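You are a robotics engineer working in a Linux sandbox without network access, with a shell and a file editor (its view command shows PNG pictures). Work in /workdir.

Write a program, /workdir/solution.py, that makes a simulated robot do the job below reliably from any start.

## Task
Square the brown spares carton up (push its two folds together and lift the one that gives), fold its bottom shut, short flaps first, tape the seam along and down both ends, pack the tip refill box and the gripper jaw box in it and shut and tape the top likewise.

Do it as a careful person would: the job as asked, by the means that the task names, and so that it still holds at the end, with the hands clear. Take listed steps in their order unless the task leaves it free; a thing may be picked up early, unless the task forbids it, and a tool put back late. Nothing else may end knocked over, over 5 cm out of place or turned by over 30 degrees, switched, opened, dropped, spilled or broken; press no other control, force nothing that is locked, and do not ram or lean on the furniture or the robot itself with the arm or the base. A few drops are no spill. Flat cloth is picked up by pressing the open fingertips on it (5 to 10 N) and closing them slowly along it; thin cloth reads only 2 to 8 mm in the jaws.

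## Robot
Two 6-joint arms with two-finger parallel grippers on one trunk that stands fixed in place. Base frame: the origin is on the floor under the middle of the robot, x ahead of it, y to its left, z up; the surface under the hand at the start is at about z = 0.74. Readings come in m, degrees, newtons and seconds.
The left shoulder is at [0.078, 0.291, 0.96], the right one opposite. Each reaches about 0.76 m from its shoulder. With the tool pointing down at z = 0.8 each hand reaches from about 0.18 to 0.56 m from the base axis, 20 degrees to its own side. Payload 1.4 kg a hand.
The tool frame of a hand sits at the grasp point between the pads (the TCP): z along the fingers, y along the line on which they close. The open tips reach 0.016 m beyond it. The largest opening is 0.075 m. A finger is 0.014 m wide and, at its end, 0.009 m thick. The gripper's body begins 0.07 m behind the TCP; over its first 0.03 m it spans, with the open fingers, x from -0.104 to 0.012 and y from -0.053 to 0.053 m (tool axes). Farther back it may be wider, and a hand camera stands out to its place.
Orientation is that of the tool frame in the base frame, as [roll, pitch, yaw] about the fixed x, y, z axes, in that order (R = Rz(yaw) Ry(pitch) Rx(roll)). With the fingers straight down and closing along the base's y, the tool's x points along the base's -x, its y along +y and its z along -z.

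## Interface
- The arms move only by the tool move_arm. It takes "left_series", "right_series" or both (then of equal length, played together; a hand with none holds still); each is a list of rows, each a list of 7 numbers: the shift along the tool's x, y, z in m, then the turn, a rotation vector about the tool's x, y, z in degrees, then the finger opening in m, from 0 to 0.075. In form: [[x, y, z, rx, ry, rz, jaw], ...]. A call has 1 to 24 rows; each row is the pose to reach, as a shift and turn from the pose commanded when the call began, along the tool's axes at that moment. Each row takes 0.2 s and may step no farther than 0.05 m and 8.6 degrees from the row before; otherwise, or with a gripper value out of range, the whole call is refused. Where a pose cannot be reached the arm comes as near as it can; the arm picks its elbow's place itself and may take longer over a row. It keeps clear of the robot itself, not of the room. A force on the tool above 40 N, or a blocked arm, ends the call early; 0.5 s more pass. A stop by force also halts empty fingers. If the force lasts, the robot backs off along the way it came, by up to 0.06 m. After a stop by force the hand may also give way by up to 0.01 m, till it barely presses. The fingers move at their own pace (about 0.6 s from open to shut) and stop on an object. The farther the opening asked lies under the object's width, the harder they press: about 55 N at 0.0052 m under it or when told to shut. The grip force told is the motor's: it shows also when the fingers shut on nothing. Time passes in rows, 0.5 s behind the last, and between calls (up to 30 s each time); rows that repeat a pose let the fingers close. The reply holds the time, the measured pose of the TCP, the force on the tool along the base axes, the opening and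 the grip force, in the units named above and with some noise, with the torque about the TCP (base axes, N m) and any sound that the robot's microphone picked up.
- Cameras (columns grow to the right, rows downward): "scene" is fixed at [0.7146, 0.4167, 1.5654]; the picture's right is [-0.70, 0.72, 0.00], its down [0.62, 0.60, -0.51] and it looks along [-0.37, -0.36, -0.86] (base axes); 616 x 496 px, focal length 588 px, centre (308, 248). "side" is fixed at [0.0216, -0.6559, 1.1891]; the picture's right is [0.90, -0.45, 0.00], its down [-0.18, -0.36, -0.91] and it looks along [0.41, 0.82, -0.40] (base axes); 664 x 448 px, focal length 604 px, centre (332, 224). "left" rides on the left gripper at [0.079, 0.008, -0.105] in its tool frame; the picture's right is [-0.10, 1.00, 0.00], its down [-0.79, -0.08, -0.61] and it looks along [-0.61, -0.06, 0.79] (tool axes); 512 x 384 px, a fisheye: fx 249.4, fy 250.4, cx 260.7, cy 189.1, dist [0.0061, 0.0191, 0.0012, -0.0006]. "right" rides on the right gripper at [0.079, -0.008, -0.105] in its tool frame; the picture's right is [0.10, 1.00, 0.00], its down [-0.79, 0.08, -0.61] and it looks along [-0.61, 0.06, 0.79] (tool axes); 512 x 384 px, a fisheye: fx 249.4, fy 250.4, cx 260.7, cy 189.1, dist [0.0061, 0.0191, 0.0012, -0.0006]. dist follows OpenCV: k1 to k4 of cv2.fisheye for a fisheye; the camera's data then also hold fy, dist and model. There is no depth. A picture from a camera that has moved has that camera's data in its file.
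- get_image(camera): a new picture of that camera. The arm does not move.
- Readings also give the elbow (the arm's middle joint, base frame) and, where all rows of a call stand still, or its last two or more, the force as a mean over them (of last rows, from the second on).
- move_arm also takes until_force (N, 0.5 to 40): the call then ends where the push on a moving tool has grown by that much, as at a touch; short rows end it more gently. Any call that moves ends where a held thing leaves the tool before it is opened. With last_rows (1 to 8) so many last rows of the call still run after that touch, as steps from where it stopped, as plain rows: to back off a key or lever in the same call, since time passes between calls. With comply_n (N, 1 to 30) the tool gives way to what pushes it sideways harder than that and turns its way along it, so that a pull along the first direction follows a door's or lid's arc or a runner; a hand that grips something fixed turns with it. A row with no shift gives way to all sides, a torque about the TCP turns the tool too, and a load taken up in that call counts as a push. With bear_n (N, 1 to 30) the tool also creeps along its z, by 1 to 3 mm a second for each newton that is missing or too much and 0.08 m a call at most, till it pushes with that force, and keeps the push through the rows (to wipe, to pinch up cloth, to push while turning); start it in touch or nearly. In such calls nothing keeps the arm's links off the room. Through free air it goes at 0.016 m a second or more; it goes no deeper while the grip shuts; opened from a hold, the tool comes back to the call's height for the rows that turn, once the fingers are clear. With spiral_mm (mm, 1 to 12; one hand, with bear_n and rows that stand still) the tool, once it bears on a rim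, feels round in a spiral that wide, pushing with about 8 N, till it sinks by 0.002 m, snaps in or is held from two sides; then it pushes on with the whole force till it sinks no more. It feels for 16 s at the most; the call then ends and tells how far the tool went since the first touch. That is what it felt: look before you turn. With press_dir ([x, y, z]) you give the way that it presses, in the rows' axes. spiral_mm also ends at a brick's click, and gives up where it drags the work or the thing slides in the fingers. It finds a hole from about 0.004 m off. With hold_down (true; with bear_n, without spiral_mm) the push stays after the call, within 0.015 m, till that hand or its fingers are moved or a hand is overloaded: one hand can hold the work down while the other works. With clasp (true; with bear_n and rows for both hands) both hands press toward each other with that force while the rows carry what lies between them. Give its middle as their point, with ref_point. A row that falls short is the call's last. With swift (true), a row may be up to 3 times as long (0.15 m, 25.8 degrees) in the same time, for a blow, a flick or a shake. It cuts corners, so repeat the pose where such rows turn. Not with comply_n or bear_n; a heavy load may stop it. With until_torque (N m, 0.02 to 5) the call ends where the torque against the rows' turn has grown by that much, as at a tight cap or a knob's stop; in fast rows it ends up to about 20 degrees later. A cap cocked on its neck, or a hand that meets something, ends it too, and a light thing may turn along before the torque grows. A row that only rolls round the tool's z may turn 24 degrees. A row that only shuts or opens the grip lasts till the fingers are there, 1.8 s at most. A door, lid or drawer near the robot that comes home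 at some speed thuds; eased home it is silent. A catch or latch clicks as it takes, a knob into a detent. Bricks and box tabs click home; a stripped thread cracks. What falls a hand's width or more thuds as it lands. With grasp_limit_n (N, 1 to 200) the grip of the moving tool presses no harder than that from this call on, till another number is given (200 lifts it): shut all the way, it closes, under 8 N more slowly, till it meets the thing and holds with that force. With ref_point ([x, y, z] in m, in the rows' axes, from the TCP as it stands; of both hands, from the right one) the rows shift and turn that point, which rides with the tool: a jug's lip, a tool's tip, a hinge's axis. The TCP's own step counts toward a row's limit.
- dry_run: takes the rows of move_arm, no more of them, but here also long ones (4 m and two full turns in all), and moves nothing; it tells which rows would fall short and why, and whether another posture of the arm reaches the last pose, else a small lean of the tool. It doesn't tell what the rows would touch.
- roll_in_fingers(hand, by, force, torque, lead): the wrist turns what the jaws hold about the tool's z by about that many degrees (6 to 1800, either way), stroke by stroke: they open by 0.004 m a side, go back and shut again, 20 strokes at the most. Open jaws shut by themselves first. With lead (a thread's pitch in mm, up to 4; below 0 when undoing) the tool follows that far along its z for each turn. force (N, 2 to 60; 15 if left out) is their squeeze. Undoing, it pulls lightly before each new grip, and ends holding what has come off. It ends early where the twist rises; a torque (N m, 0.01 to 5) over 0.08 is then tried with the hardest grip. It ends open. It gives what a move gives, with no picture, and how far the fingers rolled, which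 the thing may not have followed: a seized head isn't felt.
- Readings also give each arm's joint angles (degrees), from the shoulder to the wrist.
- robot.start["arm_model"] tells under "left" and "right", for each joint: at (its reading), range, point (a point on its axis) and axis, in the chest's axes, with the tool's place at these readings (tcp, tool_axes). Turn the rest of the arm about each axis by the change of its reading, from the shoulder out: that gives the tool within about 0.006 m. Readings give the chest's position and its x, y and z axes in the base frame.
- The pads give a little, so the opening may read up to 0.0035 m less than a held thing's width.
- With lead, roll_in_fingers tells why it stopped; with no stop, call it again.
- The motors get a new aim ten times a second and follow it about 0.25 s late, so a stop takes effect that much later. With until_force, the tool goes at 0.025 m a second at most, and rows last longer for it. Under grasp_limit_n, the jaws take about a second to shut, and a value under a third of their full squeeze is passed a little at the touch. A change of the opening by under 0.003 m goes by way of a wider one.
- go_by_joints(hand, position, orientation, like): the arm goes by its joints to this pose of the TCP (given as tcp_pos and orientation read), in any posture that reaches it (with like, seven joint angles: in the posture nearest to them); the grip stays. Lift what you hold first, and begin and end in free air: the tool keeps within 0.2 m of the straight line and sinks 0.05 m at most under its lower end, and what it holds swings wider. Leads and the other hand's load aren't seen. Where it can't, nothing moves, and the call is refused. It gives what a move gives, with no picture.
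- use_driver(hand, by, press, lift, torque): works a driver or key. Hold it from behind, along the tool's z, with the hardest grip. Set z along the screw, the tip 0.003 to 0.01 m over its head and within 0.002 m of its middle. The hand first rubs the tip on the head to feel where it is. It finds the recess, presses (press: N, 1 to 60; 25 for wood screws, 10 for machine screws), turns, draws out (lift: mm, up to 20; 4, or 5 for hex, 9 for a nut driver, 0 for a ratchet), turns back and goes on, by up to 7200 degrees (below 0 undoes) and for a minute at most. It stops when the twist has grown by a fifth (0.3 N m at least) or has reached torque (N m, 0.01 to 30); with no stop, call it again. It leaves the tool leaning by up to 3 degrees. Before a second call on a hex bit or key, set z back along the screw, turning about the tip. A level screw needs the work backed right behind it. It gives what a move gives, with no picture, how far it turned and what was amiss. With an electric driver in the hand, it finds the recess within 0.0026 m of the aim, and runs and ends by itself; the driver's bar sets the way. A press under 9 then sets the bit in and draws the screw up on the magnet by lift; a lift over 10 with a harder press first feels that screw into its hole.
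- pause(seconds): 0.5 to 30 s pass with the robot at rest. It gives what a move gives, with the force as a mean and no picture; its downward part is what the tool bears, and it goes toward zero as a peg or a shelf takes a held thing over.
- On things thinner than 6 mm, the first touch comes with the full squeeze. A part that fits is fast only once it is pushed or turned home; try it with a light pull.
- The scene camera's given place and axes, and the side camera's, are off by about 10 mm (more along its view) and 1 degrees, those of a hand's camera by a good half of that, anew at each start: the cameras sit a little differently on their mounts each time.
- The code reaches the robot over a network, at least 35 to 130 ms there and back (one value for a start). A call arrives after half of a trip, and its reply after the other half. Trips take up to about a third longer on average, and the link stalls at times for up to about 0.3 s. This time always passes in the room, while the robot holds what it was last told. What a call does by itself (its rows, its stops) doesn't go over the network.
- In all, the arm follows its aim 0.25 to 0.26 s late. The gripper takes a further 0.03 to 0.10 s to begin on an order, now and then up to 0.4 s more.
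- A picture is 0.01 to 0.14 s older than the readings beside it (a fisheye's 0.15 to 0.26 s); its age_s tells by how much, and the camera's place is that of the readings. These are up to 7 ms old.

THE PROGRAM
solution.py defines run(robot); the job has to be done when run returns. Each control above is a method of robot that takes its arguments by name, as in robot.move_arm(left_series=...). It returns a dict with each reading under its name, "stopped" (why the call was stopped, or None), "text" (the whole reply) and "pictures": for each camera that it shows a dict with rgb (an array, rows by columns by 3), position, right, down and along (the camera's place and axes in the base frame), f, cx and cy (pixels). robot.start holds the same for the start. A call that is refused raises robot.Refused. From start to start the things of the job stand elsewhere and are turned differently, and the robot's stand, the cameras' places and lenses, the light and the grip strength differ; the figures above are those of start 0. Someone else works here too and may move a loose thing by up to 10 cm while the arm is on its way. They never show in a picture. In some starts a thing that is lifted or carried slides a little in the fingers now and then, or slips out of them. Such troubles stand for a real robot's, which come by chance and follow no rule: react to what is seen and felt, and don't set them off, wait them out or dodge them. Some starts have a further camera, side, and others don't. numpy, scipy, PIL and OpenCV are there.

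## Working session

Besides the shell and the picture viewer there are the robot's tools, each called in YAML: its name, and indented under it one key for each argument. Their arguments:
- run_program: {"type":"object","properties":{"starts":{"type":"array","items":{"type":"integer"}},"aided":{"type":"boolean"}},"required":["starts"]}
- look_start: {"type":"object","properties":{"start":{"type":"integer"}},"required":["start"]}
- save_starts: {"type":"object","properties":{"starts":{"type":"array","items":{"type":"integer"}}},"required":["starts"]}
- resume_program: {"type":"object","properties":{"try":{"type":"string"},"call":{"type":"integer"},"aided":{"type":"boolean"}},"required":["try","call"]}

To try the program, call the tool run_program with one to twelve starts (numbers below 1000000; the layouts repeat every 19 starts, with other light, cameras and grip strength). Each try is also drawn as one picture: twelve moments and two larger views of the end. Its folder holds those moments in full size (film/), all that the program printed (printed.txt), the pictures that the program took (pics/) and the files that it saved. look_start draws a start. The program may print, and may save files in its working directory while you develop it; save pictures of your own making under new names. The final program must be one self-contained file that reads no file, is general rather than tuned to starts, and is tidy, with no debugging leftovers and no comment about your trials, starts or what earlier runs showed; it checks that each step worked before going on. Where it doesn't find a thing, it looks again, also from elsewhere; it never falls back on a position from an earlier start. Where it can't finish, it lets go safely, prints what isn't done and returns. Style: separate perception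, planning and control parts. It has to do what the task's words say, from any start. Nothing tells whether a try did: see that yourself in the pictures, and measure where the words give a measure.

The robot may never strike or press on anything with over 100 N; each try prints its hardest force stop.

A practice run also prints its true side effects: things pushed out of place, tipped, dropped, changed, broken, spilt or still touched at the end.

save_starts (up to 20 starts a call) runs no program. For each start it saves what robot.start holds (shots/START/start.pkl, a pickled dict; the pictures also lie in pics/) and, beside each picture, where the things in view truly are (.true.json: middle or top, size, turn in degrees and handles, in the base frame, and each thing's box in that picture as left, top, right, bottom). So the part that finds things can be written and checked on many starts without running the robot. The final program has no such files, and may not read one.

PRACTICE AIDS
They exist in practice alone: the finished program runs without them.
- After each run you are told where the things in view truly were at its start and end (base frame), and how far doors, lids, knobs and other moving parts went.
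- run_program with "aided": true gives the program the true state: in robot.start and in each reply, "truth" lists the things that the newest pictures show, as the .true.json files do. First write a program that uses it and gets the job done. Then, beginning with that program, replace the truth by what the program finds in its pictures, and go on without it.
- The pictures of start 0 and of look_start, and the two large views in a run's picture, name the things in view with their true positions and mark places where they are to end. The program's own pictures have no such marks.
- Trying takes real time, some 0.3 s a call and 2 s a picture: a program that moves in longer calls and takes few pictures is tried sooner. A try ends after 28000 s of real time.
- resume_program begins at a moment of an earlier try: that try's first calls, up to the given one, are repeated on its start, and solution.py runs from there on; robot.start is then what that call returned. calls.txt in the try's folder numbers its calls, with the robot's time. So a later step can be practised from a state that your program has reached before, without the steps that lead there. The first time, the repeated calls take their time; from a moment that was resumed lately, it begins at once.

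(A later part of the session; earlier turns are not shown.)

```bash
cd /workdir && cat src/dev3.py
```

```text
X=np.array([1.,0,0])
def flat_frame(C):
    u=unit(C.T[:3,0]*[1,1,0]); c=apply(C.T,C.side('front')[0]); c[2]=TABLE; return pose(np.c_[u,np.cross(Z,u),Z],c)
def H(A,tilt,sg,du,z,dv=0):
    s,k=np.sin(np.radians(tilt)),np.cos(np.radians(tilt))
    return A@tip(np.array([du,dv,z])-sg*(X*k+sg*Z*s)*0.009,sg*X*s-Z*k,[0,-1,0])
def setup(robot,i=1):
    d=Dev(robot); d.arm['left'].offset,d.arm['right'].offset=map(np.array,OFFSETS[i])
    if d.last['t']==0:
        for a in d.arm.values(): a.aim=a.T
    return d
def at(p,yaw,roll=0): return pose(rot(Z,yaw)@rot(X,-roll),p)
def clasp(A,g,N,rho=48,beta=30,jaw=0.05):
    r=rot(X,rho)@-Z; b=np.radians(beta)
    return [W(A@tip(-n*(0.109+g),n*np.cos(b)+r*np.sin(b),n*np.sin(b)-r*np.cos(b)),N*A[:3,:3]@n,jaw) for n in(X,-X)]
def both(d,ws,**k): return d.go([w[0] for w in ws],[w[1] for w in ws],**k)
def yaw_of(C): return np.degrees(np.arctan2(C.T[1,0],C.T[0,0]))
Y=np.array([0,1.,0])
def stand(C):
    "frame on the carton's axis at the height of the upper long hinges"
    return at(C.T[:3,3]+Z*0.0507,yaw_of(C))
def on_short(S,n,deg,r,tilt=38,off=0.0):
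    a=np.radians(deg); t=np.radians(tilt); d=Z*np.cos(a)+n*np.sin(a); o=-n*np.cos(a)+Z*np.sin(a)
    return S@tip(-n*0.105-Z*0.0039+d*r+o*(0.0039+0.005+off),n*np.sin(t)-Z*np.cos(t),-n,0.010)
def on_long(S,n,deg,r,du,lean,side,off=0.0):
    "n: inward direction; hand leans out along the seam by side and across it by lean"
    a=np.radians(deg); d=Z*np.cos(a)+n*np.sin(a); o=-n*np.cos(a)+Z*np.sin(a); k=np.sign(du)
    return S@tip(X*du-n*0.07+d*r+o*(0.0039+0.006+off),-Z+n*np.tan(np.radians(lean))-k*X*np.tan(np.radians(side)),k*X,0.010)
def gun_on(S,du,dz,lean):
    "S: frame on top of the carton; the gun leads toward -u"
    return S@gun_up([du,0,dz],lean,90)
def slant(p,out,tilt,ext=0.010):
    "finger end at p, hand leaning toward out by tilt, camera outermost"
    out=unit(out); t=np.radians(tilt); return tip(p,-out*np.sin(t)-Z*np.cos(t),out,ext)
def long_point(S,n,deg,r,du=0,off=0):
    a=np.radians(deg); return apply(S,X*du-n*0.07+(Z*np.cos(a)+n*np.sin(a))*r+(Z*np.sin(a)-n*np.cos(a))*(0.0039+0.006+off))
def hold_both(S,deg,du=-0.05,r=0.047,tilt=48,off=0):
    a=np.radians(deg); v=0.07-r*np.sin(a)+0.008*np.cos(a)
    return slant(apply(S,[du,0,r*np.cos(a)+0.009*np.sin(a)+off]),-S[:3,0],tilt),2*v-0.009
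def turn_to(d,S,S1,depth=0.025,N=5):
    def P(S,g,N,dz=0):
        return [W(slant(apply(S,[k*(0.109+0.006+g),0,dz-depth]),unit([-0.1,-k,0])+0.35*k*S[:3,0],50),-k*N*S[:3,0],0) for k in(-1,1)]
    d.go(*P(S,0.03,0,0.06),joints=True); d.go(*P(S,0.02,0)); d.go(*P(S,0,0),speed=0.04); d.go(*P(S,0,N),speed=0.04)
    both(d,[P(between(S,S1,f),0,N) for f in np.linspace(0,1,5)[1:]],speed=0.07,turn=3); d.go(*P(S1,0,0),speed=0.04); both(d,[P(S1,0.03,0),P(S1,0.03,0,0.08)],speed=0.1)
def flap_push(S,n,deg,N): a=np.radians(deg); return N*(S[:3,:3]@(n*np.cos(a)-Z*np.sin(a)))
import os
MOCK=os.getcwd()=='/tmp/mock'
_see=see
def see(d,tag='',cam='scene',expect=None):
    if not MOCK: return _see(d,tag,cam)
    if expect is not None: d.mem['C']=(expect,90.,d.mem['C'][2])
    return Carton(*d.mem['C']) if 'C' in d.mem else _see(d,tag,cam)
def true_gun(d,g):
    t=tr(d.last).get('blue tape gun'); G=d.arm['right'].T@inv(g)
    if t is None or MOCK: return G
    a=G[:3,:3]@[-0.03,0.09,0]; b=np.array(t['handles'][0])-t['centre']; R=Rot.align_vectors([unit(b)],[unit(a)])[0].as_matrix()@G[:3,:3]
    return pose(R,np.array(t['centre'])-R@[0.031,0.147,0])
def gshow(d,g,C,tag=''):
    S=shift(stand(C),0.0039*Z); out=[]
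    for G in(true_gun(d,g),d.arm['right'].T@inv(g)):
        A=inv(S)@G; out.append(f"{np.round(1000*A[:3,3]).astype(int)} lean{np.degrees(np.arctan2(-A[0,1],A[2,1])):.0f} side{np.degrees(np.arcsin(A[1,1])):.0f}")
    print(tag,'gun',*out,'F',np.round(d.arm['right'].force@S[:3,:3],1))
def long_flaps(d,C,expect=None):
    L,R=d.arm['left'],d.arm['right']; S=stand(C); u,v=S[:3,0],S[:3,1]
    left=lambda p,jaw,F=(0,0,0):W(slant(apply(S,p),-u,50),F,jaw)
    front=lambda a,N,off=0,r=0.052:W(slant(long_point(S,Y,a,r,-0.055,off),-v,57),flap_push(S,Y,a,N),0)
    cos=lambda a:np.cos(np.radians(a))
    travel(d,obst(d),left([-0.06,0.058,0.10],0.065),W(shift(front(0,0,0.04).T,0.02*Z),jaw=0))
    d.go(left([-0.06,0.058,0.09],0.065),front(0,0,0.02)); d.go(left([-0.06,0.058,0.003],0.065),speed=0.08); d.settle(*HANDS); d.go(left([-0.06,0.0475,0.003],0.053),front(0,0,0.0),speed=0.04)
    T=L.aim; a=(0,15,30,45,60,75,88)
    d.go([W(T,-v*6*cos(b)) for b in a],[front(b,6) for b in a],speed=0.04)
    d.pause(4); d.go([W(T,-v*3*cos(b)) for b in (70,50)]+[T],[front(70,3),front(50,0),front(45,0,0.02)],speed=0.06)
    d.go([left([-0.06,0.055,0.003],0.065),left([-0.06,0.055,0.095],0.065)]); C=see(d,'one','side'); S=stand(C); u,v=S[:3,0],S[:3,1]
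    back=lambda a,N,off=0,r=0.052:W(slant(long_point(S,-Y,a,r,-0.03,off+0.004*cos(a)),-u+0.9*v,50),flap_push(S,-Y,a,N),0)
    brace=lambda g,N:W(slant(apply(S,[-0.03,-0.08-g,-0.012]),-v,57),N*v)
    d.go([back(0,0,0.02,0.1),back(0,0,0.015)],[brace(0.04,0),brace(0.015,0)]); d.settle(*HANDS); d.go(back(0,0),brace(0,0),speed=0.04)
    d.go([back(b,6) for b in a],[brace(0,6*cos(b)) for b in a],speed=0.04)
    d.pause(4); d.go([back(70,3),back(50,0),back(45,0,0.03)],[brace(0,1),brace(0,0),brace(0.04,0)],speed=0.06)
    d.go(right=[shift(R.aim,[0,-0.08,0.05]),slant([0.33,-0.27,1.0],-Y,10)]); C=see(d,'two','side'); S=stand(C)
    T,j=hold_both(S,50,-0.06,tilt=25,off=0.03); d.go(W(T,jaw=j)); d.settle('left')
    d.go([W(T,-15*Z*np.sin(np.radians(a))*(a>50),j) for a in(50,60,70,80,90) for T,j in[hold_both(S,a,-0.06,tilt=25)]],speed=0.04); d.show('left'); return see(d,'held')
def fetch_gun(d,G):
    R=d.arm['right']; g=gun_grasp(12,0.19); d.mem['G']=G
    travel(d,obst(d),right=W(shift(G@g,0.06*Z),jaw=0.05)); d.go(right=G@g,speed=0.08); d.settle('right')
    d.go(right=W(jaw=0.0),rows=5); R.load=(4.3,apply(inv(g),[0.035,0.125,0])); d.go(right=shift(G@g,[0.0,0,0.08])); R.held=np.c_[apply(inv(g),GUN[:,:3]),GUN[:,3]]; return g
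def tape(d,C,g):
    L,R=d.arm['left'],d.arm['right']; S=shift(stand(C),0.0039*Z); u,v=S[:3,0],S[:3,1]
    def U(du,dz,lean,F=(0,0,0)): return W(gun_on(S,du,dz,lean)@g,S[:3,:3]@F,at=inv(g)[:3,3])
    def look(tag,cam='side'): C=see(d,tag,cam); gshow(d,g,C); return C
    travel(d,obst(d,False),right=U(0.16,0.03,-15)); d.go(right=U(0.16,0.02,-15),speed=0.04); C=look('ready','scene'); d.pic('left')
    g=inv(true_gun(d,g))@R.T; d.mem['g']=g; print(g[:3].round(4).tolist())
    d.go(right=[U(0.15,-0.02,-15),U(0.145,-0.05,-15)],speed=0.06)
    d.go(right=[U(0.1215,-0.05,-15),U(0.1215,-0.05,-15,[-5.5,0,0])],speed=0.04,hold=3); look('pressed','left')
    d.go(right=U(0.1215,-0.012,-15,[-5.5,0,1]),speed=0.03); look('up','left')
    d.go(right=[U(0.1215,-0.008,-15,[-2,0,1]),U(0.1215,0.02,-15,[0,0,1]),U(0.10,0.02,-15),U(0.098,0.0125,-15,[-1,0,-8])],speed=0.04); look('top','left')
    d.go(right=U(0.03,0.0125,-10,[-1.5,0,-8]),speed=0.04); look('mid','left')
    hold=lambda du,dv,dz,N=0:W(tip(apply(S,[du,dv,0.008+dz]),-Z-0.6*v+0.2*u,rot(Z,-30)@-u,0.012),-N*Z,0)
    d.go(W(L.aim),speed=0.04); d.go([shift(L.aim,0.03*Z-0.01*u),shift(L.aim,0.08*v+0.03*Z-0.03*u)]); d.go(hold(-0.04,0.09,0.025),joints=True)
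    K=47
    d.go(right=[U(-0.04,0.0125,18,[-1.5,0,-8]),U(-0.09,0.0125,K,[-1.5,0,-8])],speed=0.04); look('-90','scene')
    d.go([hold(0.01,0.04,0.015),hold(0.01,0.02,0)],speed=0.08); d.go(hold(0.01,0.02,0,15),speed=0.04); d.show('left')
    d.go(right=[U(-0.105,0.0125,K,[-1.5,0,-7]),U(-0.108,0.0125,K,[-1,0,-1])],speed=0.04); look('end')
    d.go(right=[U(-0.13,0.01,K,[-1,0,0]),U(-0.132,-0.014,K)],speed=0.04); look('round')
    d.go(right=[U(-0.1215,-0.014,K),U(-0.1215,-0.014,K,[5.5,0,0])],speed=0.04,hold=2); look('wall')
    d.go(right=U(-0.1215,-0.052,K,[5.5,0,-1]),speed=0.03); look('down')
    for lean in(38,30,20):
        d.go(right=U(-0.1215,-0.052,lean,[4,0,0]),speed=0.04); snap='snap' in d.log[-1]['text']; look(lean)
        if snap: break
    d.go(right=[U(-0.1215,-0.052,lean),U(-0.14,-0.048,lean)],speed=0.04); look('off')
    return g
def pinch_turn(d,S,S1):
    P=lambda S,dz,jaw:W(slant(apply(S,[-0.04,0.072,0.048+dz]),-S[:3,0],35),jaw=jaw)
    travel(d,obst(d),P(S,0.05,0.05),slant([0.3,-0.25,1.02],-Y,30)); d.go(P(S,0,0.05),speed=0.08); d.settle('left'); d.go(P(S,0,0),rows=5); d.show('left')
    d.go([P(between(S,S1,f),0,0) for f in np.linspace(0,1,6)[1:]],speed=0.08,turn=4); d.settle('left'); d.go(P(S1,0,0.05),rows=4); d.go(P(S1,0.05,0.05))
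def obst(d,gun=True):
    B=list(carton_boxes(Carton(*d.mem['C'])).values())+[(pose(rot(Y,35),[0.72,0.11,0.87]),np.array([0.004,0.21,0.16]))]
    if gun: B+=gun_boxes(d.mem['G'])
    return B if d.mem.get('packed') else B+[(pose(rot(Z,y),p),np.array([0.068,0.026,0.021])) for p,y in(([0.516,0.347,0.761],1),([0.578,-0.242,0.758],-132))]
def gun_back(d,g):
    L,R=d.arm['left'],d.arm['right']; G=d.mem['G']; R.held=np.c_[apply(inv(g),GUN[:,:3]),GUN[:,3]]
    d.go(W(L.aim),speed=0.04); d.go(shift(L.aim,[-0.01,0.01,0.02])); travel(d,obst(d,False),slant([0.3,0.3,1.0],Y,10))
    travel(d,obst(d,False),right=shift(G@g,0.08*Z)); d.go(right=shift(G@g,0.015*Z),speed=0.08); d.settle('right'); d.go(right=G@g,speed=0.03); R.load=(0,np.zeros(3)); R.held=None; d.go(right=G@g); d.show('right')
    d.go(right=W(jaw=0.05),rows=4); d.go(right=shift(G@g,0.12*Z)); d.pic('scene'); gstate(d.last)
def carry(d,C,S1,walls,N=5):
    S=stand(C); ax,half=(0,0.109) if walls=='short' else (1,0.074)
    def one(S,side,g,N,dz,az,rl):
        n=S[:3,ax]*np.sign(S[1,ax])*side
        return W(slant(S[:3,3]+n*(half+0.007+g)+Z*(dz-0.018),rot(Z,az)@n,48)@pose(rot(Z,rl)),-N*n,0)
    space=Space(carton_boxes(C).values()); pick={}
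    for h,side in zip(HANDS,(1,-1)):
        a=d.arm[h]
        def score(c):
            q=a.kin.ik(one(S,side,0,0,0,*c).T,[-20*side,20,100,40,90,0],20)[0]; m=2500*space.gaps(spheres(a.kin,q,0,False)[:-6]).min()
            for F in(S,S1):
                q,e=a.kin.ik(one(F,side,0.02,0,0.02,*c).T,q,20); m=min(m,a.kin.margin(q)-1000*e,q[2]-35)
            return m
        pick[side]=max(((az,rl) for az in(-50,-35,-20,0,20,35,50) for rl in(-135,-90,-45,45,90,135,180)),key=score); print(h,pick[side],round(score(pick[side])))
    P=lambda S,g,N,dz=0:[one(S,side,g,N,dz,*pick[side]) for side in(1,-1)]
    travel(d,obst(d),*P(S,0.025,0,0.02)); d.go(*P(S,0.02,0)); d.settle(*HANDS); d.go(*P(S,0,0),speed=0.04); d.go(*P(S,0,N),speed=0.04)
    both(d,[P(between(S,S1,f),0,N,0.012) for f in np.linspace(0,1,4)]+[P(S1,0,N,-0.002)],speed=0.07,turn=3); d.go(*P(S1,0,0),speed=0.04); both(d,[P(S1,0.02,0),P(S1,0.025,0,0.02)],speed=0.1)
    return see(d,'carried',expect=shift(S1,-0.0507*Z)@pose(rot(X,-90)))
def hug(A,half,g,N,rho,beta,side,jaw):
    r=rot(X,rho)@-Z; b=np.radians(beta); n=side*X
    return W(A@tip(-n*(half+g),n*np.cos(b)+r*np.sin(b),n*np.sin(b)-r*np.cos(b)),N*A[:3,:3]@n,jaw)
def roll(d,C,goal,near=0.01,N=6):
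    boxes=carton_boxes(C).values(); V=np.array([apply(T,np.array([x,y,0])*h) for T,h in boxes for x in(-1,1) for y in(-1,1)])
    A=at(np.mean([T[:3,3] for T,h in boxes],0),yaw_of(C))@pose(p=[0,-near,0]); V=apply(inv(A),V); low=lambda a:TABLE+0.002-(V@rot(X,-a).T)[:,2].min()
    B=at(goal,-90)@pose(p=[0,-apply(inv(A),C.T[:3,3])[2],0])
    def P(f,a,up,g,N):
        F=between(A,B,f); F[2,3]=low(a)+up; F=F@pose(rot(X,52-a)); return [W(F@slant(-s*X*(0.116+g),-s*X,48)@pose(rot(Z,-135*s)),s*N*F[:3,0],0) for s in(1,-1)]
    travel(d,obst(d),*P(0,0,0.02,0.04,0)); d.go(*P(0,0,0,0.02,0)); d.settle(*HANDS); d.go(*P(0,0,0,0.0,0),speed=0.04); d.go(*P(0,0,0,0.0,N),speed=0.04); d.show(); see(d,'clasped',None)
    both(d,[P(a/90,a,0.022,0,N) for a in(0,15,30,45)],speed=0.08,turn=4); see(d,'half','side')
    both(d,[P(a/90,a,0.022,0,N) for a in(60,75,90)],speed=0.08,turn=4); see(d,'up',None); both(d,[P(1,90,-0.002,0,N)],speed=0.04); d.show(); see(d,'down',None)
    d.go(*P(1,90,0,0,0),speed=0.04); d.go(*P(1,90,0,0.03,0),speed=0.08)
    E=B@pose(rot(X,-90))@inv(A)@C.T; E[2,3]+=low(90)-B[2,3]; return see(d,'released','side',expect=E)
def splay(d,C):
    S=stand(C)
    def P(deg,N=0,dz=0,off=0):
        a=np.radians(deg); return [W(S@tip(-s*X*(0.105+0.055*np.sin(a)-(0.009+off)*np.cos(a))+Z*(0.055*np.cos(a)+0.004*np.sin(a)-0.004+dz),-Z,-Y,0.012),N*S[:3,:3]@(-s*X*np.cos(a)-Z*np.sin(a)),0) for s in(1,-1)]
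    travel(d,obst(d),*P(0,0,0.05,0.012)); d.go(*P(0,0,0,0.012)); d.settle(*HANDS)
    for a in(10,25,40,55):
        d.go(*P(a,3),speed=0.04); see(d,a,None)
    d.show(); d.pause(4); both(d,[P(25),P(0),P(0,0,0.06)],speed=0.06); return see(d,'splayed','side')
def pack(d,C,h,name,size,du,dv,tilt):
    a=d.arm[h]; s=1 if h=='left' else -1; t=tr(d.last).get(name) or tr(d.robot.start)[name]; S=stand(C); S[2,3]=TABLE+0.0085
    B=at(t['centre'],t['yaw']); opts=[]
    for flip in(0,180):
        for pitch in(0,10,20):
            off=(0.003-0.0017*pitch)+s*du
            g=pose(rot(Y,pitch)@np.diag([1.,-1,-1]),[off,0,size[2]/2-0.002]); F=B@pose(rot(Z,flip)); q,m=a.kin.solve(shift(F@g,0.06*Z),a.q); opts.append((min(m,q[2]-35,25)-pitch*0.3,pitch,F,g))
    m,pitch,F,g=max(opts,key=lambda o:o[0]); print(h,m,pitch)
    travel(d,obst(d),**{h:W(shift(F@g,0.05*Z),jaw=0.075)}); d.settle(h); d.go(**{h:F@g},speed=0.06); d.settle(h); d.go(**{h:W(jaw=0.0)},rows=5); d.show(h)
    d.go(**{h:shift(F@g,0.08*Z)}); d.pause(1); d.show(h); a.load=(1.0,np.zeros(3))
    a.held=np.array([(*apply(inv(g),[x,0,0]),0.03) for x in np.linspace(-0.05,0.05,4)])
    def put(v,dz,tl):
        R=rot(X,-tl); E=S@pose(R@rot(Z,180*(s>0)),[du,v,size[2]/2*np.cos(np.radians(tl))+size[1]/2*abs(np.sin(np.radians(tl)))+dz]); return E@g
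    travel(d,obst(d)[:-2],**{h:put(0.3*dv,0.19,0)}); d.settle(h); see(d,'over','side'); d.pic(h)
    d.go(**{h:put(0.4*dv,0.12,tilt*0.3)},speed=0.06); d.settle(h); d.go(**{h:put(0.75*dv,0.05,tilt)},speed=0.05); d.show(h); see(d,'in',None)
    d.go(**{h:put(dv,0.002,tilt)},speed=0.04); d.show(h); see(d,'down',h); a.load=(0,np.zeros(3)); a.held=None
    d.go(**{h:W(jaw=size[1]+0.006)},rows=4); d.go(**{h:[put(0.75*dv,0.03,tilt),put(0.2*dv,0.10,0),put(0,0.17,0)]},speed=0.06); d.pic(h)
    travel(d,obst(d),**{h:slant([0.3,0.3*s,1.0],Y*s,10)}); C=see(d,'packed'); t=tr(d.last).get(name)
    if t: print(apply(inv(stand(C)),t['centre']),t['yaw']-yaw_of(C),t['tilt'])
    return C
def short_flaps(d,C,limits=(165,165),start=0):
    S=stand(C)
    def P(deg,N=0,off=0):
        out=[]
        for n,top in zip((X,-X),limits):
            a=min(deg,top); out.append(W(on_short(S,n,a,0.058-0.006*a/150,np.interp(a,(-30,0,90,150),(60,55,40,20)),off),flap_push(S,n,a,N),jaw=0))
        return out
    travel(d,obst(d),*P(start,0,0.03)); d.settle(*HANDS); d.go(*P(start),speed=0.05)
    both(d,[P(a,2) for a in range(start+15,150,15)]+[P(150,2),P(160,3),P(165,5)],speed=0.05); d.show(); see(d,'over','side'); d.pause(5)
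    both(d,[P(a) for a in(120,90,70)]+[P(70,0,0.03)],speed=0.08); return see(d,'rest')
```

```bash
cd /workdir && for f in exp9_pop.py exp10.py exp25.py exp26.py exp27.py exp29.py exp30.py; do echo "--- $f"; cat $f; done; echo; cat src/dev2.py; cat mock.py; cat t/env.py; cat sh.py util.py
```

```text
--- exp9_pop.py
RESUME='021_start1'
def drag(d):
    C=see(d,'start',None); A=flat_frame(C); B=pose(rot(Z,-90),[0.34,0.13,TABLE])
    both=lambda A,z,N:(W(H(A,15,1,-0.03,z),-N*Z,0),W(H(A,15,-1,0.17,z),-N*Z,0))
    d.go(*both(A,0.1,0)); d.go(*both(A,0.03,0)); d.go(*both(A,0.012,0),speed=0.05); d.go(*both(A,0.012,6),speed=0.05); d.show()
    d.go(*both(B,0.012,6),speed=0.05); d.show(); d.go(*both(B,0.06,0))
def run(robot):
    d=setup(robot); L,R=d.arm['left'],d.arm['right']
    C=see(d,'dragged'); A=flat_frame(C); u=A[:3,0]
    l=lambda du,z,t=13:H(A,t,1,du,z); r=lambda du,z,t=29:H(A,t,-1,du,z)
    d.go([l(-0.118,0.06),l(-0.118,0.02)],[r(0.258,0.06),r(0.258,0.02)])
    d.go(W(l(-0.115,0.004),-3*Z),W(r(0.255,0.009),-3*Z),speed=0.04)
    zl=(L.T-l(0,0))[2,3]; zr=(R.T-r(0,0))[2,3]; print('touch',zl.round(4),zr.round(4))
    where=lambda:((L.T-l(0,0))[:3,3]@u,(R.T-r(0,0))[:3,3]@u)
    d.go(W(l(-0.105,zl),-2*Z+7*u),W(r(0.245,zr),-2*Z-7*u),speed=0.02)
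    ul,ur=where(); print('meet',ul.round(4),ur.round(4),(R.T-r(0,0))[2,3].round(4),true_carton(d.last).wall)
    for N,z in((7,0.03),(10,0.03),(13,0.03),(16,0.03),(20,0.03),(24,0.03)):
        d.go(W(l(ul,zl),N*u-(2+N*z/0.35)*Z),W(r(ur-z*z/0.7,zr+z),-N*u+(N*z/0.35+0.5 if z else -1)*Z),speed=0.04)
        a,b=where(); C=true_carton(d.last); print(N,z,round(b-a,4),C.wall,C.T[2,0].round(2))
        if b-a<0.335: break
    d.show(); C=see(d,'popped')
    if C.wall<10: return
    def arc(deg,slide,tl,Fl,Fr,out=0):
        t=np.radians(deg); return W(l(ul+slide-out,zl+out,tl),Fl),W(r(ur-0.14*(1-np.cos(t))+slide,zr-0.005+0.14*np.sin(t)),Fr)
    d.go(*arc(45,0,20,3*u-2*Z,-3*u),speed=0.06); see(d,'45',None)
    d.go(*arc(65,0.04,35,3*u-2*Z,-3*u-Z),speed=0.06); see(d,'65',None)
    d.go(*arc(85,0.08,40,2*u-2*Z,-2*u-3*Z),speed=0.06); d.show(); see(d,'85','side')
    d.go(*arc(85,0.08,40,0*Z,-2*u-4*Z,0.0),speed=0.06); d.go(left=l(ul-0.04,0.08,40)); see(d,'alone',None)
    for deg in(100,115,130,138,115,90):
        d.go(right=arc(deg,0.08,40,0*Z,-1*u-3*Z)[1],speed=0.05); d.show('right'); see(d,deg,None)
    d.go(right=shift(R.aim,0.03*u+0.04*Z),speed=0.04); see(d,'free','side'); d.pause(5); see(d,'5s')
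--- exp10.py
RESUME='022_start1'
def run(robot):
    d=setup(robot); L,R=d.arm['left'],d.arm['right']
    C=see(d,'popped',None); A=flat_frame(C); u=A[:3,0]
    l=lambda du,z,t=13:H(A,t,1,du,z); r=lambda du,z,t=29:H(A,t,-1,du,z)
    ul=(L.T-l(0,0))[:3,3]@u; zl=(L.T-l(0,0))[2,3]; print(ul,zl,(R.T-r(0,0))[:3,3]@A[:3,:3])
    def arc(deg,tl,Fl,Fr,out=0):
        t=np.radians(deg); return W(l(ul-out,zl+out,tl),Fl),W(r(0.105+0.14*np.cos(t),0.003+0.14*np.sin(t)),Fr)
    d.go(*arc(45,15,3*u-2*Z,-5*u),speed=0.06); see(d,'45',None)
    d.go(*arc(65,25,2*u-2*Z,-3*u-Z),speed=0.06); see(d,'65',None)
    d.go(*arc(85,38,2*u-2*Z,-2*u-3*Z),speed=0.06); d.show(); see(d,'85','side')
    d.go(right=arc(88,40,0*Z,-2*u-5*Z)[1],speed=0.06); d.go(left=[l(ul-0.02,0.02,38),l(ul-0.12,0.08,38)]); see(d,'alone',None)
    for deg in(100,115,130,138,115,90):
        d.go(right=arc(deg,40,0*Z,-1*u-4*Z)[1],speed=0.05); d.show('right'); see(d,deg,None)
    d.go(right=shift(R.aim,0.03*u+0.04*Z),speed=0.04); see(d,'free','side'); d.pause(5); see(d,'5s')
--- exp25.py
RESUME='027_start1'
def run(robot):
    d=setup(robot); L,R=d.arm['left'],d.arm['right']
    C=see(d,'stand',None); S=stand(C)
    pinch_turn(d,S,at([0.42,-0.025,S[2,3]],-34)); C=see(d,'turned',expect=at([0.42,-0.025,0.861],-30,90))
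    C=long_flaps(d,C)
    g=fetch_gun(d,pose(p=np.array([0.38,-0.329,0.769])+[-0.031,-0.147,0]))
    tape(d,C,g)
--- exp26.py
RESUME='039_start1'
def run(robot):
    d=setup(robot); L,R=d.arm['left'],d.arm['right']
    gun_back(d,d.mem['g']); C=see(d,'now',None); z=stand(C)[2,3]
    C=carry(d,C,at([0.38,0,z],-62),'long'); C=carry(d,C,at([0.39,0,z],-90),'short')
    C=roll(d,C,[0.39,0,0]); C=roll(d,C,[0.36,0,0],0.002); d.pic('scene')
--- exp27.py
RESUME='042_start1'
def run(robot):
    d=setup(robot); L,R=d.arm['left'],d.arm['right']; C=see(d,'now',None)
    C=roll(d,C,[0.40,0,0]); C=roll(d,C,[0.36,0,0],0.02); d.pic('scene')
    travel(d,obst(d),slant([0.3,0.3,1.0],Y,10),slant([0.3,-0.3,1.0],-Y,10))
--- exp29.py
RESUME='044_start1'
def run(robot):
    d=setup(robot); L,R=d.arm['left'],d.arm['right']; C=see(d,'now')
    C=pack(d,C,'right','gripper jaw box',(0.125,0.05,0.036),-0.015,0.038,-15)
    C=pack(d,C,'left','tip refill box',(0.135,0.052,0.042),-0.025,-0.026,10)
--- exp30.py
RESUME='045_start1'
def run(robot):
    d=setup(robot); L,R=d.arm['left'],d.arm['right']; d.mem['packed']=True; C=see(d,'now',None)
    C=short_flaps(d,C,(140,165),-26); S=stand(C)
    if MOCK: d.mem['C'][2].update({('top','left'):90,('top','right'):90})
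    pinch_turn(d,S,at([0.42,-0.025,S[2,3]],-34)); C=see(d,'turned',expect=at([0.42,-0.025,0.7946],-32,-90))
    C=long_flaps(d,C)
    if MOCK: d.mem['C'][2].update({('top','front'):90,('top','back'):90})
    g=fetch_gun(d,pose(rot(Z,0),np.array([0.347,-0.421,0.769])+[-0.031,-0.147,0])); g=tape(d,C,g); gun_back(d,g); d.pic('side')

import pickle,time,glob,copy
from PIL import Image
np.set_printoptions(precision=3,suppress=True,linewidth=170)
KEEP=('cmd','aim','q_aim','way','wrench','trim','jaw','offset','load')
class Dev(Rig):
    def __init__(s,robot):
        Rig.__init__(s,robot,robot.start if 'arm_model' in robot.start else pickle.load(open('/workdir/shots/0/start.pkl','rb'))); s.log=[]; s.n=0; s.mem={}
        if s.last['t']>0:
            e=min(pickle.load(open(f'/workdir/runs/{RESUME}/log.pkl','rb'))[::-1],key=lambda e:abs(e['t']-s.last['t'])+0.3*sum(abs(np.subtract(e[h+'_joint angles'],s.last[h+'_joint angles'])).max() for h in HANDS)); print('resume',e['t'],s.last['t'])
            for h in HANDS: s.arm[h].__dict__.update(e['arms'][h])
            s.mem=e['mem']; s.log=[e]
    def take(s,r):
        Rig.take(s,r)
        s.log.append(dict(arms={h:{k:copy.copy(getattr(s.arm[h],k)) for k in KEEP} for h in HANDS},mem=copy.deepcopy(s.mem),cmd={h:s.arm[h].aim for h in HANDS},**{k:v for k,v in r.items() if k!='pictures'})); pickle.dump(s.log,open('log.pkl','wb'))
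        x=[l for l in r['text'].split('\n') if not l.startswith(('left_','right_','chest','t:','left joints','right joints','stop','stops so'))]
        if x: print(x)
    def pic(s,*cams):
        for cam in cams:
            r=s.robot.get_image(camera=cam); p=r['pictures'][cam]; name=f'{s.n:02d}_{cam}'; s.n+=1
            Image.fromarray(p['rgb']).save(name+'.png')
            pickle.dump(dict(pic=p,last={k:v for k,v in s.last.items() if k!='pictures'},truth=r.get('truth'),arms=s.log[-1]['arms'] if s.log else None),open(name+'.pkl','wb'))
            if 'truth' in r: s.last=dict(s.last,truth=r['truth'])
    def show(s,*hands):
        print(' | '.join(f"{h[0]} {np.round(1000*a.T[:3,3]).astype(int)} e{np.round(1000*(a.T-a.aim)[:3,3]).astype(int)} a{gap(a.T,a.aim)[1]:.0f} F{np.round(a.force).astype(int)} w{1000*a.width:.0f}" for h in hands or HANDS for a in [s.arm[h]]))
def down(x,y,z,yaw=0,pitch=0,roll=0):
    return pose(rot([0,0,1],yaw)@rot([0,1,0],-pitch)@rot([1,0,0],roll)@np.diag([-1.,1,-1]),[x,y,z])
def tr(r): return {t['name'].replace('brown spares carton','c').strip():t for t in r.get('truth',[])}
def cstate(r,tag=''):
    t=tr(r); s=tag
    if 'c' in t: s+=f" C{t['c']['centre']} y{t['c']['yaw']:.0f} t{t['c']['tilt']}"
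    for n in('right wall','left wall'):
        if 'c '+n in t: s+=f" {n[0]}w{t['c '+n]['now']:.0f}"
    for e in('bottom','top'):
        s+=' '+e[0].upper()+':'+','.join(f"{n[0]}{t[k]['now']:.0f}" for n in('left','right','front','back') for k in [f'c {n} {e} flap'] if k in t)
    print(s)
def gstate(r,tag=''):
    g=tr(r).get('blue tape gun'); print(tag,'gun',{k:v for k,v in g.items() if k in('centre','yaw','tilt','handles','size')} if g else None,[ (n,t) for n,t in tr(r).items() if 'tape' in n and n!='blue tape gun'])
def shift(T,d): 
    T=T.copy(); T[:3,3]+=d; return T
def tip(p,z,x,ext=0.016):
    R=axes(z,x); return pose(R,np.asarray(p,float)-ext*R[:,2])
Z=np.array([0,0,1.])
def txt(r): print([l for l in r['text'].split('\n') if not l.startswith(('left','right','chest','t:'))])
def gun_grasp(tilt=20,along=0.195):
    h=unit([-0.113,0.994,0]); p=np.array([0.007,0.167,-0.003])+h*(along-0.167); s,k=np.sin(np.radians(tilt)),np.cos(np.radians(tilt))
    return pose(axes(-Z*k-h*s,-h),p)
def gun_up(p,lean=0,yaw=0):
    "roller at p, leading toward +y (yaw 0); lean>0: handle toward leading side"
    return pose(rot(Z,yaw)@rot([1,0,0],-lean)@np.column_stack([[0,-1,0],[0,0,1],[-1,0,0]]),p)
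OFFSETS={1:([1,-.1,.7,-1.4,2.1,-1.8],[-.3,1.2,-1,2,1.6,-.7]),12:([.1,.1,.7,-.4,1,-1.6],[.3,.8,-.3,-.4,1.2,-2.4])}
def true_carton(r,old=None):
    t=tr(r); C=Carton(np.eye(4),old.wall if old else 2.,old.flaps if old else None); P=[];Q=[]
    for n in('left','right'):
        if f'c {n} wall' in t: C.wall=t[f'c {n} wall']['now']
    if 'c back wall' in t: C.wall=180-t['c back wall']['now']
    for k in C.flaps:
        if f'c {k[1]} {k[0]} flap' in t: C.flaps[k]=t[f'c {k[1]} {k[0]} flap']['now']
    for k,(m,a,b,o) in C.panels().items():
        name='c' if k==('wall','front') else f'c {k[1]} wall' if k[0]=='wall' else f'c {k[1]} {k[0]} flap'
        if name in t: P.append(m+o*BOARD/2); Q.append(t[name]['centre'])
    if len(P)<3: print('few parts',len(P)); return old
    P=np.array(P);Q=np.array(Q); R=Rot.align_vectors(Q-Q.mean(0),P-P.mean(0))[0].as_matrix(); C.T=pose(R,Q.mean(0)-R@P.mean(0)); C.err=abs(apply(C.T,P)-Q).max()
    return C
def cshow(C,tag=''):
    R=C.T[:3,:3]; print(tag,np.round(1000*C.T[:3,3]).astype(int),f"yaw{np.degrees(np.arctan2(R[1,0],R[0,0])):.0f} uz{R[2,0]:.2f} v{np.round(R[:,1],2)} wall{C.wall:.0f}",*[e[0].upper()+':'+','.join(f'{n[0]}{C.flaps[e,n]:.0f}' for n in SIDES) for e in ENDS])
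def see(d,tag='',cam='scene'):
    if cam: d.pic(cam)
    old=d.mem.get('C'); C=true_carton(d.last,Carton(*old) if old else None); d.mem['C']=(C.T,C.wall,dict(C.flaps)); cshow(C,tag)
    if d.log: d.log[-1]['mem']=copy.deepcopy(d.mem); pickle.dump(d.log,open('log.pkl','wb'))
    return C
import sys,os,runpy,copy; sys.path.insert(0,'/workdir/src')
from kin import *; from util import *
exec(open('/workdir/src/vis.py').read()+open('/workdir/src/body.py').read())
class Mock:
    class Refused(Exception): pass
    def __init__(s,i):
        s.start=load(i); s.start['truth']=list(truth(i).values())
        if len(sys.argv)>2:
            L=pickle.load(open(f'/workdir/runs/{sys.argv[2]}/log.pkl','rb')); e=[e for e in L if len(sys.argv)<4 or e['t']<=float(sys.argv[3])+0.05][-1]; s.start.update({k:v for k,v in e.items() if k not in('arms','mem','cmd')})
        s.cur=dict(s.start); s.n=0
        s.k={h:Kin(s.start['arm_model'][h],np.array(s.start['chest position'])) for h in('left','right')}
        s.cmd={h:pose(from_rpy(s.start[h+'_orientation']),s.start[h+'_tcp_pos']) for h in s.k}
        if len(sys.argv)>2: s.cmd={h:e['arms'][h]['cmd'] for h in s.k}
    def move_arm(s,**kw):
        s.cur=dict(s.cur,pictures={}); s.n+=1
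        track={h:[(np.array(s.cur[h+'_joint angles'])[J],s.cur[h+'_grip_width'])] for h in s.k}
        for h in s.k:
            rows=kw.get(h+'_series')
            if not rows: continue
            q=np.array(s.cur[h+'_joint angles'])[J]; P=np.eye(4); worst=0
            for r in rows:
                D=pose(Rot.from_rotvec(r[3:6],degrees=True).as_matrix(),r[:3]); E=inv(P)@D; P=D
                if np.linalg.norm(E[:3,3])>0.05 or np.degrees(np.linalg.norm(rotvec(E[:3,:3])))>8.6: print('MOCK row too long',s.n)
                q,e=s.k[h].ik(s.cmd[h]@D,q); worst=max(worst,e); track[h].append((q,r[6]))
            lowest=s.k[h].margin(q)
            if worst>2e-3: print('MOCK unreachable',s.n,h,round(worst,3),q.round())
            s.cmd[h]=T=s.cmd[h]@D
            s.cur.update({h+'_tcp_pos':list(T[:3,3]),h+'_orientation':list(rpy(T[:3,:3])),h+'_joint angles':list(np.insert(q,2,0)),h+'_grip_width':r[6]})
        SS=[[spheres(s.k[h],*track[h][min(i,len(track[h])-1)]) for h in s.k] for i in range(1,max(map(len,track.values())))]
        g=[to_arm(*p) for p in SS]
        if min(g)<0.008: print('MOCK arms',s.n,'row',np.argmin(g),'of',len(g),round(min(g),3))
        g=[to_box(np.vstack([a[:-6],b[:-6]]),pose(p=[0.0,0,0.83]),np.array([0.14,0.5,0.04])).min() for a,b in SS]
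        if min(g)<0.008: print('MOCK plate',s.n,round(min(g),3))
        s.cur['t']+=0.5+0.2*len(rows or kw['left_series']); return s.cur
    def get_image(s,camera): return dict(s.cur,pictures={camera:s.start['pictures'][camera]})
    def go_by_joints(s,hand,position,orientation,like): s.cmd[hand]=pose(from_rpy(orientation),position); return s.cur
    def pause(s,seconds): return s.cur
os.makedirs('/tmp/mock',exist_ok=True); os.chdir('/tmp/mock')
m=Mock(int(sys.argv[1])); runpy.run_path('/workdir/solution.py')['run'](m); print('mock ok',m.n,m.cur['t'])
import sys,glob,pickle,time,json,os; sys.path.insert(0,'/workdir')
for f in sorted(glob.glob('/workdir/s/[a-z]_*.py')): exec(compile(open(f).read(),f,'exec'))
from util import load,truth,sheet
from PIL import Image
np.set_printoptions(precision=1,suppress=True,linewidth=190)
S0=load(0); K={h:Kinematics(S0['arm_model'][h],np.array(S0['chest position'])) for h in HANDS}
def robot_spheres(r): return np.vstack([K[h].spheres(np.array(r[h+'_joint angles'])[JOINTS],r[h+'_grip_width']) for h in HANDS])
def overlay(p,rgb,things,scale=1,all=False):
    im=cv2.resize(rgb,None,fx=scale,fy=scale,interpolation=cv2.INTER_CUBIC)
    for t in things:
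        n,o,c=outline(p,t,[x for x in things if x is not t]); M=marks_of(t)
        if all:
            for q in p.project(M): cv2.circle(im,tuple(np.round((q+.5)*scale-.5).astype(int)),0,(0,255,255),-1)
        if len(n)<1: continue
        m,_=find_edges(p,M[n],o,c,3)
        for q,k in zip(p.project(M[n]),m): cv2.circle(im,tuple(np.round((q+.5)*scale-.5).astype(int)),1,(0,255,0) if abs(k)<1.5 else (255,0,0),-1)
    return im
def true_things(t):
    out={}
    if 'brown spares carton' in t:
        c=t['brown spares carton']; yaw=c['yaw']; yaw=wrapped(yaw+90,180)-90
        if 'brown spares carton right wall' in t: d=np.subtract(t['brown spares carton right wall']['centre'],c['centre']); yaw=np.degrees(np.arctan2(d[1],d[0]))
        out['carton']=Carton().at(level(c['centre'],yaw)@pose(p=[0.07,0,0])@LYING)
    for n,s,c in(('tip refill box',(0.135,0.052,0.042),'yellow'),('gripper jaw box',(0.125,0.05,0.036),'blue')):
        if n in t: out[n]=Box(n,s,c).at(level(t[n]['centre'],t[n]['yaw']))
    if 'blue tape gun' in t: g=t['blue tape gun']; out['tape gun']=tape_gun().at(level(g['centre'],g['yaw']+82)@pose(p=[-0.031,-0.147,0]))
    if 'leaflet' in t: out['leaflet']=leaflet().at(level(t['leaflet']['centre'],t['leaflet']['yaw']))
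    return out

G1=np.ones(3,np.float32)
def err(a,b): d=a.T[:3,3]-b.T[:3,3]; return f"{1000*d[0]:.0f},{1000*d[1]:.0f},{wrapped(yaw_of(a.T)-yaw_of(b.T),a.period):.0f}"
import sys,glob
from util import *
d=sorted(glob.glob('runs/*'))[-1] if len(sys.argv)<2 or sys.argv[1]=='-' else glob.glob('runs/'+sys.argv[1]+'*')[0]
f=sorted(glob.glob(d+'/[0-9][0-9]_*.png'))
if len(sys.argv)>2: f=[f[int(i)] for i in sys.argv[2].split(',')]
print(d,len(f))
ims=[]
for p in f:
    im=Image.open(p).convert('RGB'); im=im.resize((512,int(512*im.height/im.width)),Image.LANCZOS); ImageDraw.Draw(im).text((5,5),p.split('/')[-1],fill='red'); ims.append(im)
sheet(ims,'tmp/a.png',2 if len(f) in(2,4) else min(3,len(f)) if len(f)<10 else 4)
import pickle,json,numpy as np,cv2
from PIL import Image, ImageDraw
def load(i): return pickle.load(open(f'/workdir/shots/{i}/start.pkl','rb'))
def truth(i):
    s=load(i); th={}
    for c in s['pictures']:
        for t in json.load(open(f'/workdir/shots/{i}/pics/000_{c}.true.json'))['things']: th[t['name']]=t
    return th
def sheet(ims,path,cols=3,size=None):
    ims=[Image.open(i).convert('RGB') if isinstance(i,str) else (Image.fromarray(i) if isinstance(i,np.ndarray) else i) for i in ims]
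    if size: ims=[i.resize(size,Image.LANCZOS) for i in ims]
    w=max(i.width for i in ims);h=max(i.height for i in ims)
    W=Image.new('RGB',(w*cols,h*((len(ims)+cols-1)//cols)))
    for k,i in enumerate(ims): W.paste(i,((k%cols)*w,(k//cols)*h))
    W.save(path)
```

```bash
cd /workdir && cat t/cal.py t/p3.py; ls runs | tail -5; ls runs/046_start1 | head -30; tail -5 runs/046_start1/calls.txt | cut -c1-300; cat src/ctl.py
```

```text
exec(open('/workdir/t/env.py').read())
BACKLASH=np.array([0.15,0,0,0.5,0.35,0.65])
def data(st):
    out=[]
    for f in sorted(glob.glob(f'/workdir/runs/017_start{st}/[0-9]*.pkl')):
        D=pickle.load(open(f,'rb')); h=f.split('_')[-1][:-4]
        if h=='side': continue
        q=None;mount=camera_pose(D['pic'])
        if h in HANDS:
            raw=pose(Rotation.from_euler('xyz',D['last'][h+'_orientation'],degrees=True).as_matrix(),D['last'][h+'_tcp_pos'])
            q=K[h].inverse(raw,np.array(D['last'][h+'_joint angles'])[JOINTS],3)[0]-BACKLASH*D['arms'][h]['way']; mount=inv(raw)@mount
        out.append((h,q,mount,D))
    return out
if __name__=='__main__':
  for st in(1,12):
    TT=true_things(truth(st)); C=TT['carton']; D=data(st); mounts={h:m for h,q,m,_ in D}; C0=C.nudged({'x':0.012,'y':-0.008,'yaw':1}); S=[]; t0=time.time()
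    for h,q,m,d in D:
        p=Picture(d['pic'],camera_pose(d['pic']),(0.015,2.5),robot_spheres(d['last'])); S.append(sight(p,C0,[v for k,v in TT.items() if k!='carton'],h,q))
    print(st,sum(s is not None for s in S),len(S),time.time()-t0); S=[s for s in S if s]
    off,cams,c=calibrate(K,mounts,S,C0); print(off,untwist(inv(C.T)@c.T)*[1e3,1e3,1e3,1,1,1],*[untwist(inv(mounts[k])@cams[k])*[1e3,1e3,1e3,1,1,1] for k in cams],time.time()-t0)
    pickle.dump((off,cams),open(f'/workdir/tmp/calib{st}.pkl','wb'))
    rng=np.random.default_rng(0)
    for n in(5,8,12):
        E=[]
        for k in range(4):
            sub=[s for s in S if s.camera=='scene']
            for h in HANDS: L=[s for s in S if s.camera==h]; sub+=[L[i] for i in rng.choice(len(L),n,replace=False)]
            o2,c2,cc=calibrate(K,mounts,sub,C0)
            E.append([np.sqrt(np.mean([(K[h].forward(s.q+o2[h])[:3,3]-K[h].forward(s.q+off[h])[:3,3]-(cc.T-c.T)[:3,3])**2 for s in S if s.camera==h],0))*1e3 for h in HANDS])
        print(n,np.array(E).reshape(4,6).ravel())
exec(open('/workdir/t/env.py').read())
ims=[]; out={}; F=pickle.load(open('/workdir/tmp/found.pkl','rb'))
for i in map(int,sys.argv[1].split(',')) if len(sys.argv)>1 else range(19):
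    s=load(i); TT=true_things(truth(i)); R=robot_spheres(s); t0=time.time()
    P=[Picture(s['pictures'][c],camera_pose(s['pictures'][c]),SCENE_SLACK if c=='scene' else (0.012,2.5),R,G1) for c in('scene','left','right')]; line=f'{i}'
    C=TT.get('carton') or Carton().at(F[i,'carton']); th=[C]+[v for k,v in TT.items() if 'box' in k]; r=fit(P,th,[{}]*len(th),[],0.04)
    for p,T in zip(P,r.cameras): p.T=T; p.slack=np.repeat([0.002,0.15] if p.fisheye is None else [0.004,0.8],3); p.veil=p._trace(R)
    known=[C]
    for th,reg,turn in((leaflet(),((0.55,0.9),(-0.3,0.35)),42),(tape_gun(),((0.2,0.6),(-0.7,-0.2)),180),(Box('tip refill box',(0.135,0.052,0.042),'yellow'),((0.2,0.8),(-0.6,0.6)),180),(Box('gripper jaw box',(0.125,0.05,0.036),'blue'),((0.2,0.8),(-0.6,0.6)),180)):
        g=th.at(shifted(th.T,[5,0,0])); f,v=locate(P,[g],known,ON_TABLE,reg,turn); r=fit(P,[f],[ON_TABLE],known)
        if v=='seen': known.append(f)
        line+=f" | {v[0]} {r.found[0]:.0f}/{r.expected[0]:.0f} s{min(1000*r.scatter,99):.0f} "+(err(f,TT[th.name]) if th.name in TT and v=='seen' else f"[{f.T[0,3]:.2f} {f.T[1,3]:.2f} {yaw_of(f.T):.0f}]" if v=='seen' else '')
        out[i,th.name]=f.T
    print(line)
    if len(sys.argv)>1:
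        ims+=[cv2.resize(overlay(p,p.data['rgb'],list({**{k.name:k for k in known},**TT}.values())),(512,384)) for p in P]
if ims: sheet(ims,'/workdir/tmp/a.png',3)
else: pickle.dump({**F,**out},open('/workdir/tmp/found.pkl','wb'))
042_start1
043_start1
044_start1
045_start1
046_start1
00_side.pkl
00_side.png
01_scene.pkl
01_scene.png
02_scene.pkl
02_scene.png
03_side.pkl
03_side.png
04_side.pkl
04_side.png
05_scene.pkl
05_scene.png
06_scene.pkl
06_scene.png
07_left.pkl
07_left.png
08_left.pkl
08_left.png
09_left.pkl
09_left.png
10_left.pkl
10_left.png
11_left.pkl
11_left.png
12_scene.pkl
12_scene.png
13_side.pkl
13_side.png
14_side.pkl
14_side.png
398 736.6 s move_arm
399 738.3 s move_arm
400 739.8 s move_arm
401 740.0 s get_image
402 740.5 s get_image
HANDS=('left','right')
STIFFNESS=np.array([75.,85,80,10,12,10])
FRICTION=np.array([0.35,1.1,1.0,1.35,1.15,1.35])
BACKLASH=np.array([0.15,0,0,0.5,0.35,0.65])
class W:
    """A waypoint: tool pose, force to exert (at a point given in tool axes) and jaw opening."""
    def __init__(s,T=None,F=(0,0,0),jaw=None,at=(0,0,0.012),M=(0,0,0)):
        s.T=T; s.F=np.asarray(F,float); s.jaw=jaw; s.at=np.asarray(at,float); s.M=np.asarray(M,float)
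def between(A,B,f):
    return pose(A[:3,:3]@Rot.from_rotvec(f*rotvec(A[:3,:3].T@B[:3,:3])).as_matrix(),A[:3,3]+f*(B[:3,3]-A[:3,3]))
def gap(A,B): return np.linalg.norm(A[:3,3]-B[:3,3]),np.degrees(np.linalg.norm(rotvec(A[:3,:3].T@B[:3,:3])))
class Arm:
    def __init__(s,name,kin,reply):
        s.name=name; s.kin=kin; s.offset=np.zeros(6); s.load=(0,np.zeros(3)); s.read(reply); s.jaw=min(0.075,s.width); s.resync()
    def read(s,r):
        n=s.name; s.q=np.array(r[n+'_joint angles'])[J]; s.raw=pose(from_rpy(r[n+'_orientation']),r[n+'_tcp_pos'])
        s.force=np.array(r[n+'_ft_force']); s.width=r[n+'_grip_width']
        s.q=s.kin.ik(s.raw,s.q,3)[0]
    @property
    def T(s): return s.kin.fk(s.q+s.offset-BACKLASH*s.way)
    def resync(s):
        s.way=np.zeros(6); s.cmd=s.raw.copy(); s.aim=s.T; s.q_aim=s.q.copy(); s.wrench=np.zeros(6); s.trim=np.zeros(6)
    def command(s,T,wrench):
        q,miss=s.kin.ik(T,s.q_aim+s.offset); q=q-s.offset
        s.way=np.clip(s.way+(q-s.q_aim)/0.4,-1,1); s.q_aim=q; s.aim=T; s.wrench=wrench; s.miss=max(s.miss,miss)
        lift=np.array([0,0,s.load[0]]); wrench=wrench+np.r_[lift,np.cross(T[:3,:3]@s.load[1],lift)]
        bend=np.degrees(s.kin.jac(q)[1].T@wrench/STIFFNESS)
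        return s.kin.fk(np.clip(q+bend+(FRICTION+BACKLASH)*s.way+s.trim,s.kin.range[:,0]+2,s.kin.range[:,1]-2))
class Rig:
    def __init__(s,robot,start=None):
        s.robot=robot; s.last=robot.start; start=start or robot.start
        s.arm={h:Arm(h,Kin(start['arm_model'][h],np.array(start['chest position'])),s.last) for h in HANDS}
    def take(s,reply):
        s.last=reply
        for a in s.arm.values(): a.read(reply)
    def go(s,left=None,right=None,speed=0.15,turn=None,rows=1,hold=0,joints=False,**options):
        paths={h:[w if isinstance(w,W) else W(w) for w in (p if isinstance(p,list) else [p])] for h,p in(('left',left),('right',right)) if p is not None}
        step=0.2*speed; turn=turn or min(6.0,max(2.0,200*step)); plan={h:[] for h in paths}
        for h in paths: s.arm[h].miss=0
        for i in range(max(map(len,paths.values()))):
            legs={}; goal={}; n=rows
            for h,p in paths.items():
                a=s.arm[h]; w=p[min(i,len(p)-1)]; T=a.aim if w.T is None else w.T
                wrench=np.r_[w.F,np.cross(T[:3,:3]@w.at,w.F)+w.M]; legs[h]=(a.aim,T,a.wrench,wrench); d,r=gap(a.aim,T)
                n=max(n,int(np.ceil(d/step-0.01)),int(np.ceil(r/turn-0.01)),int(np.ceil(np.linalg.norm((wrench-a.wrench)[:3])/4)))
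                if joints: goal[h]=a.kin.solve(T,a.q_aim+a.offset)[0]; n=max(n,int(abs(goal[h]-a.q_aim-a.offset).max()/turn)+1)
                if w.jaw is not None: a.jaw=w.jaw
                if d>0.004 or r>2: a.trim=np.zeros(6)
            for h,(A,B,wa,wb) in legs.items():
                a=s.arm[h]; way=[between(A,B,k/n) for k in range(1,n+1)]
                if joints:
                    q0=a.q_aim+a.offset; way=[a.kin.fk(q0+(goal[h]-q0)*k/n) for k in range(1,n)]+[B]
                plan[h]+=[(a.command(T,wa+(wb-wa)*(k+1)/n),a.jaw) for k,T in enumerate(way)]
        for h in plan:
            plan[h]+=[plan[h][-1]]*hold
            if s.arm[h].miss>0.004: print('out of reach',h,round(s.arm[h].miss,3),s.arm[h].q_aim.round())
        return s.play(plan,**options)
    def play(s,plan,**options):
        fine={h:[] for h in plan}; before={h:s.arm[h].cmd for h in plan}
        for i in range(len(next(iter(plan.values())))):
            n=max(int(max(d/0.047,r/8.2))+1 for d,r in(gap(before[h],plan[h][i][0]) for h in plan))
            for h in plan:
                T,jaw=plan[h][i]; fine[h]+=[(between(before[h],T,k/n),jaw) for k in range(1,n+1)]; before[h]=T
        total=len(next(iter(fine.values())))
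        for i in range(0,total,24):
            series={}
            for h in fine:
                back=inv(s.arm[h].cmd)
                series[h+'_series']=[[*map(float,(back@T)[:3,3]),*map(float,np.degrees(rotvec((back@T)[:3,:3]))),float(jaw)] for T,jaw in fine[h][i:i+24]]
                s.arm[h].cmd=fine[h][i:i+24][-1][0]
            reply=s.robot.move_arm(**series,**options)
            if reply['stopped'] or 'out of reach' in reply['text']:
                print('STOP',(reply['stopped'] or '')[:200])
                for h in HANDS: s.arm[h].read(reply); s.arm[h].resync()
                s.take(reply)
                if not reply['stopped']:
                    for h in HANDS: s.anchor(h)
                return False
            s.take(reply)
        return True
    def anchor(s,h):
        a=s.arm[h]; a.resync(); a.miss=0; a.cmd=a.command(a.aim,a.wrench)
        try: s.take(s.robot.go_by_joints(hand=h,position=[*map(float,a.cmd[:3,3])],orientation=[*map(float,rpy(a.cmd[:3,:3]))],like=[*map(float,np.insert(a.q,2,0))]))
        except s.robot.Refused: a.cmd=a.raw.copy()
    def settle(s,*hands,tol=0.002,tries=3):
        for _ in range(tries):
            off=[h for h in hands if gap(s.arm[h].T@pose(p=(0,0,0.014)),s.arm[h].aim@pose(p=(0,0,0.014)))[0]>tol]
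            if not off: return
            plan={}
            for h in off:
                a=s.arm[h]; e=a.q_aim-a.q+BACKLASH*a.way; move=abs(e)>[0.12,0.15,0.15,0.3,0.3,0.6]
                a.trim=np.where(move,np.where(np.sign(e)*a.way>0.9,a.trim+0.7*e,0),a.trim); a.way=np.where(move,np.sign(e),a.way)
                plan[h]=[(a.command(a.aim,a.wrench),a.jaw)]
            s.play(plan)
    def pause(s,t): s.take(s.robot.pause(seconds=t))
```

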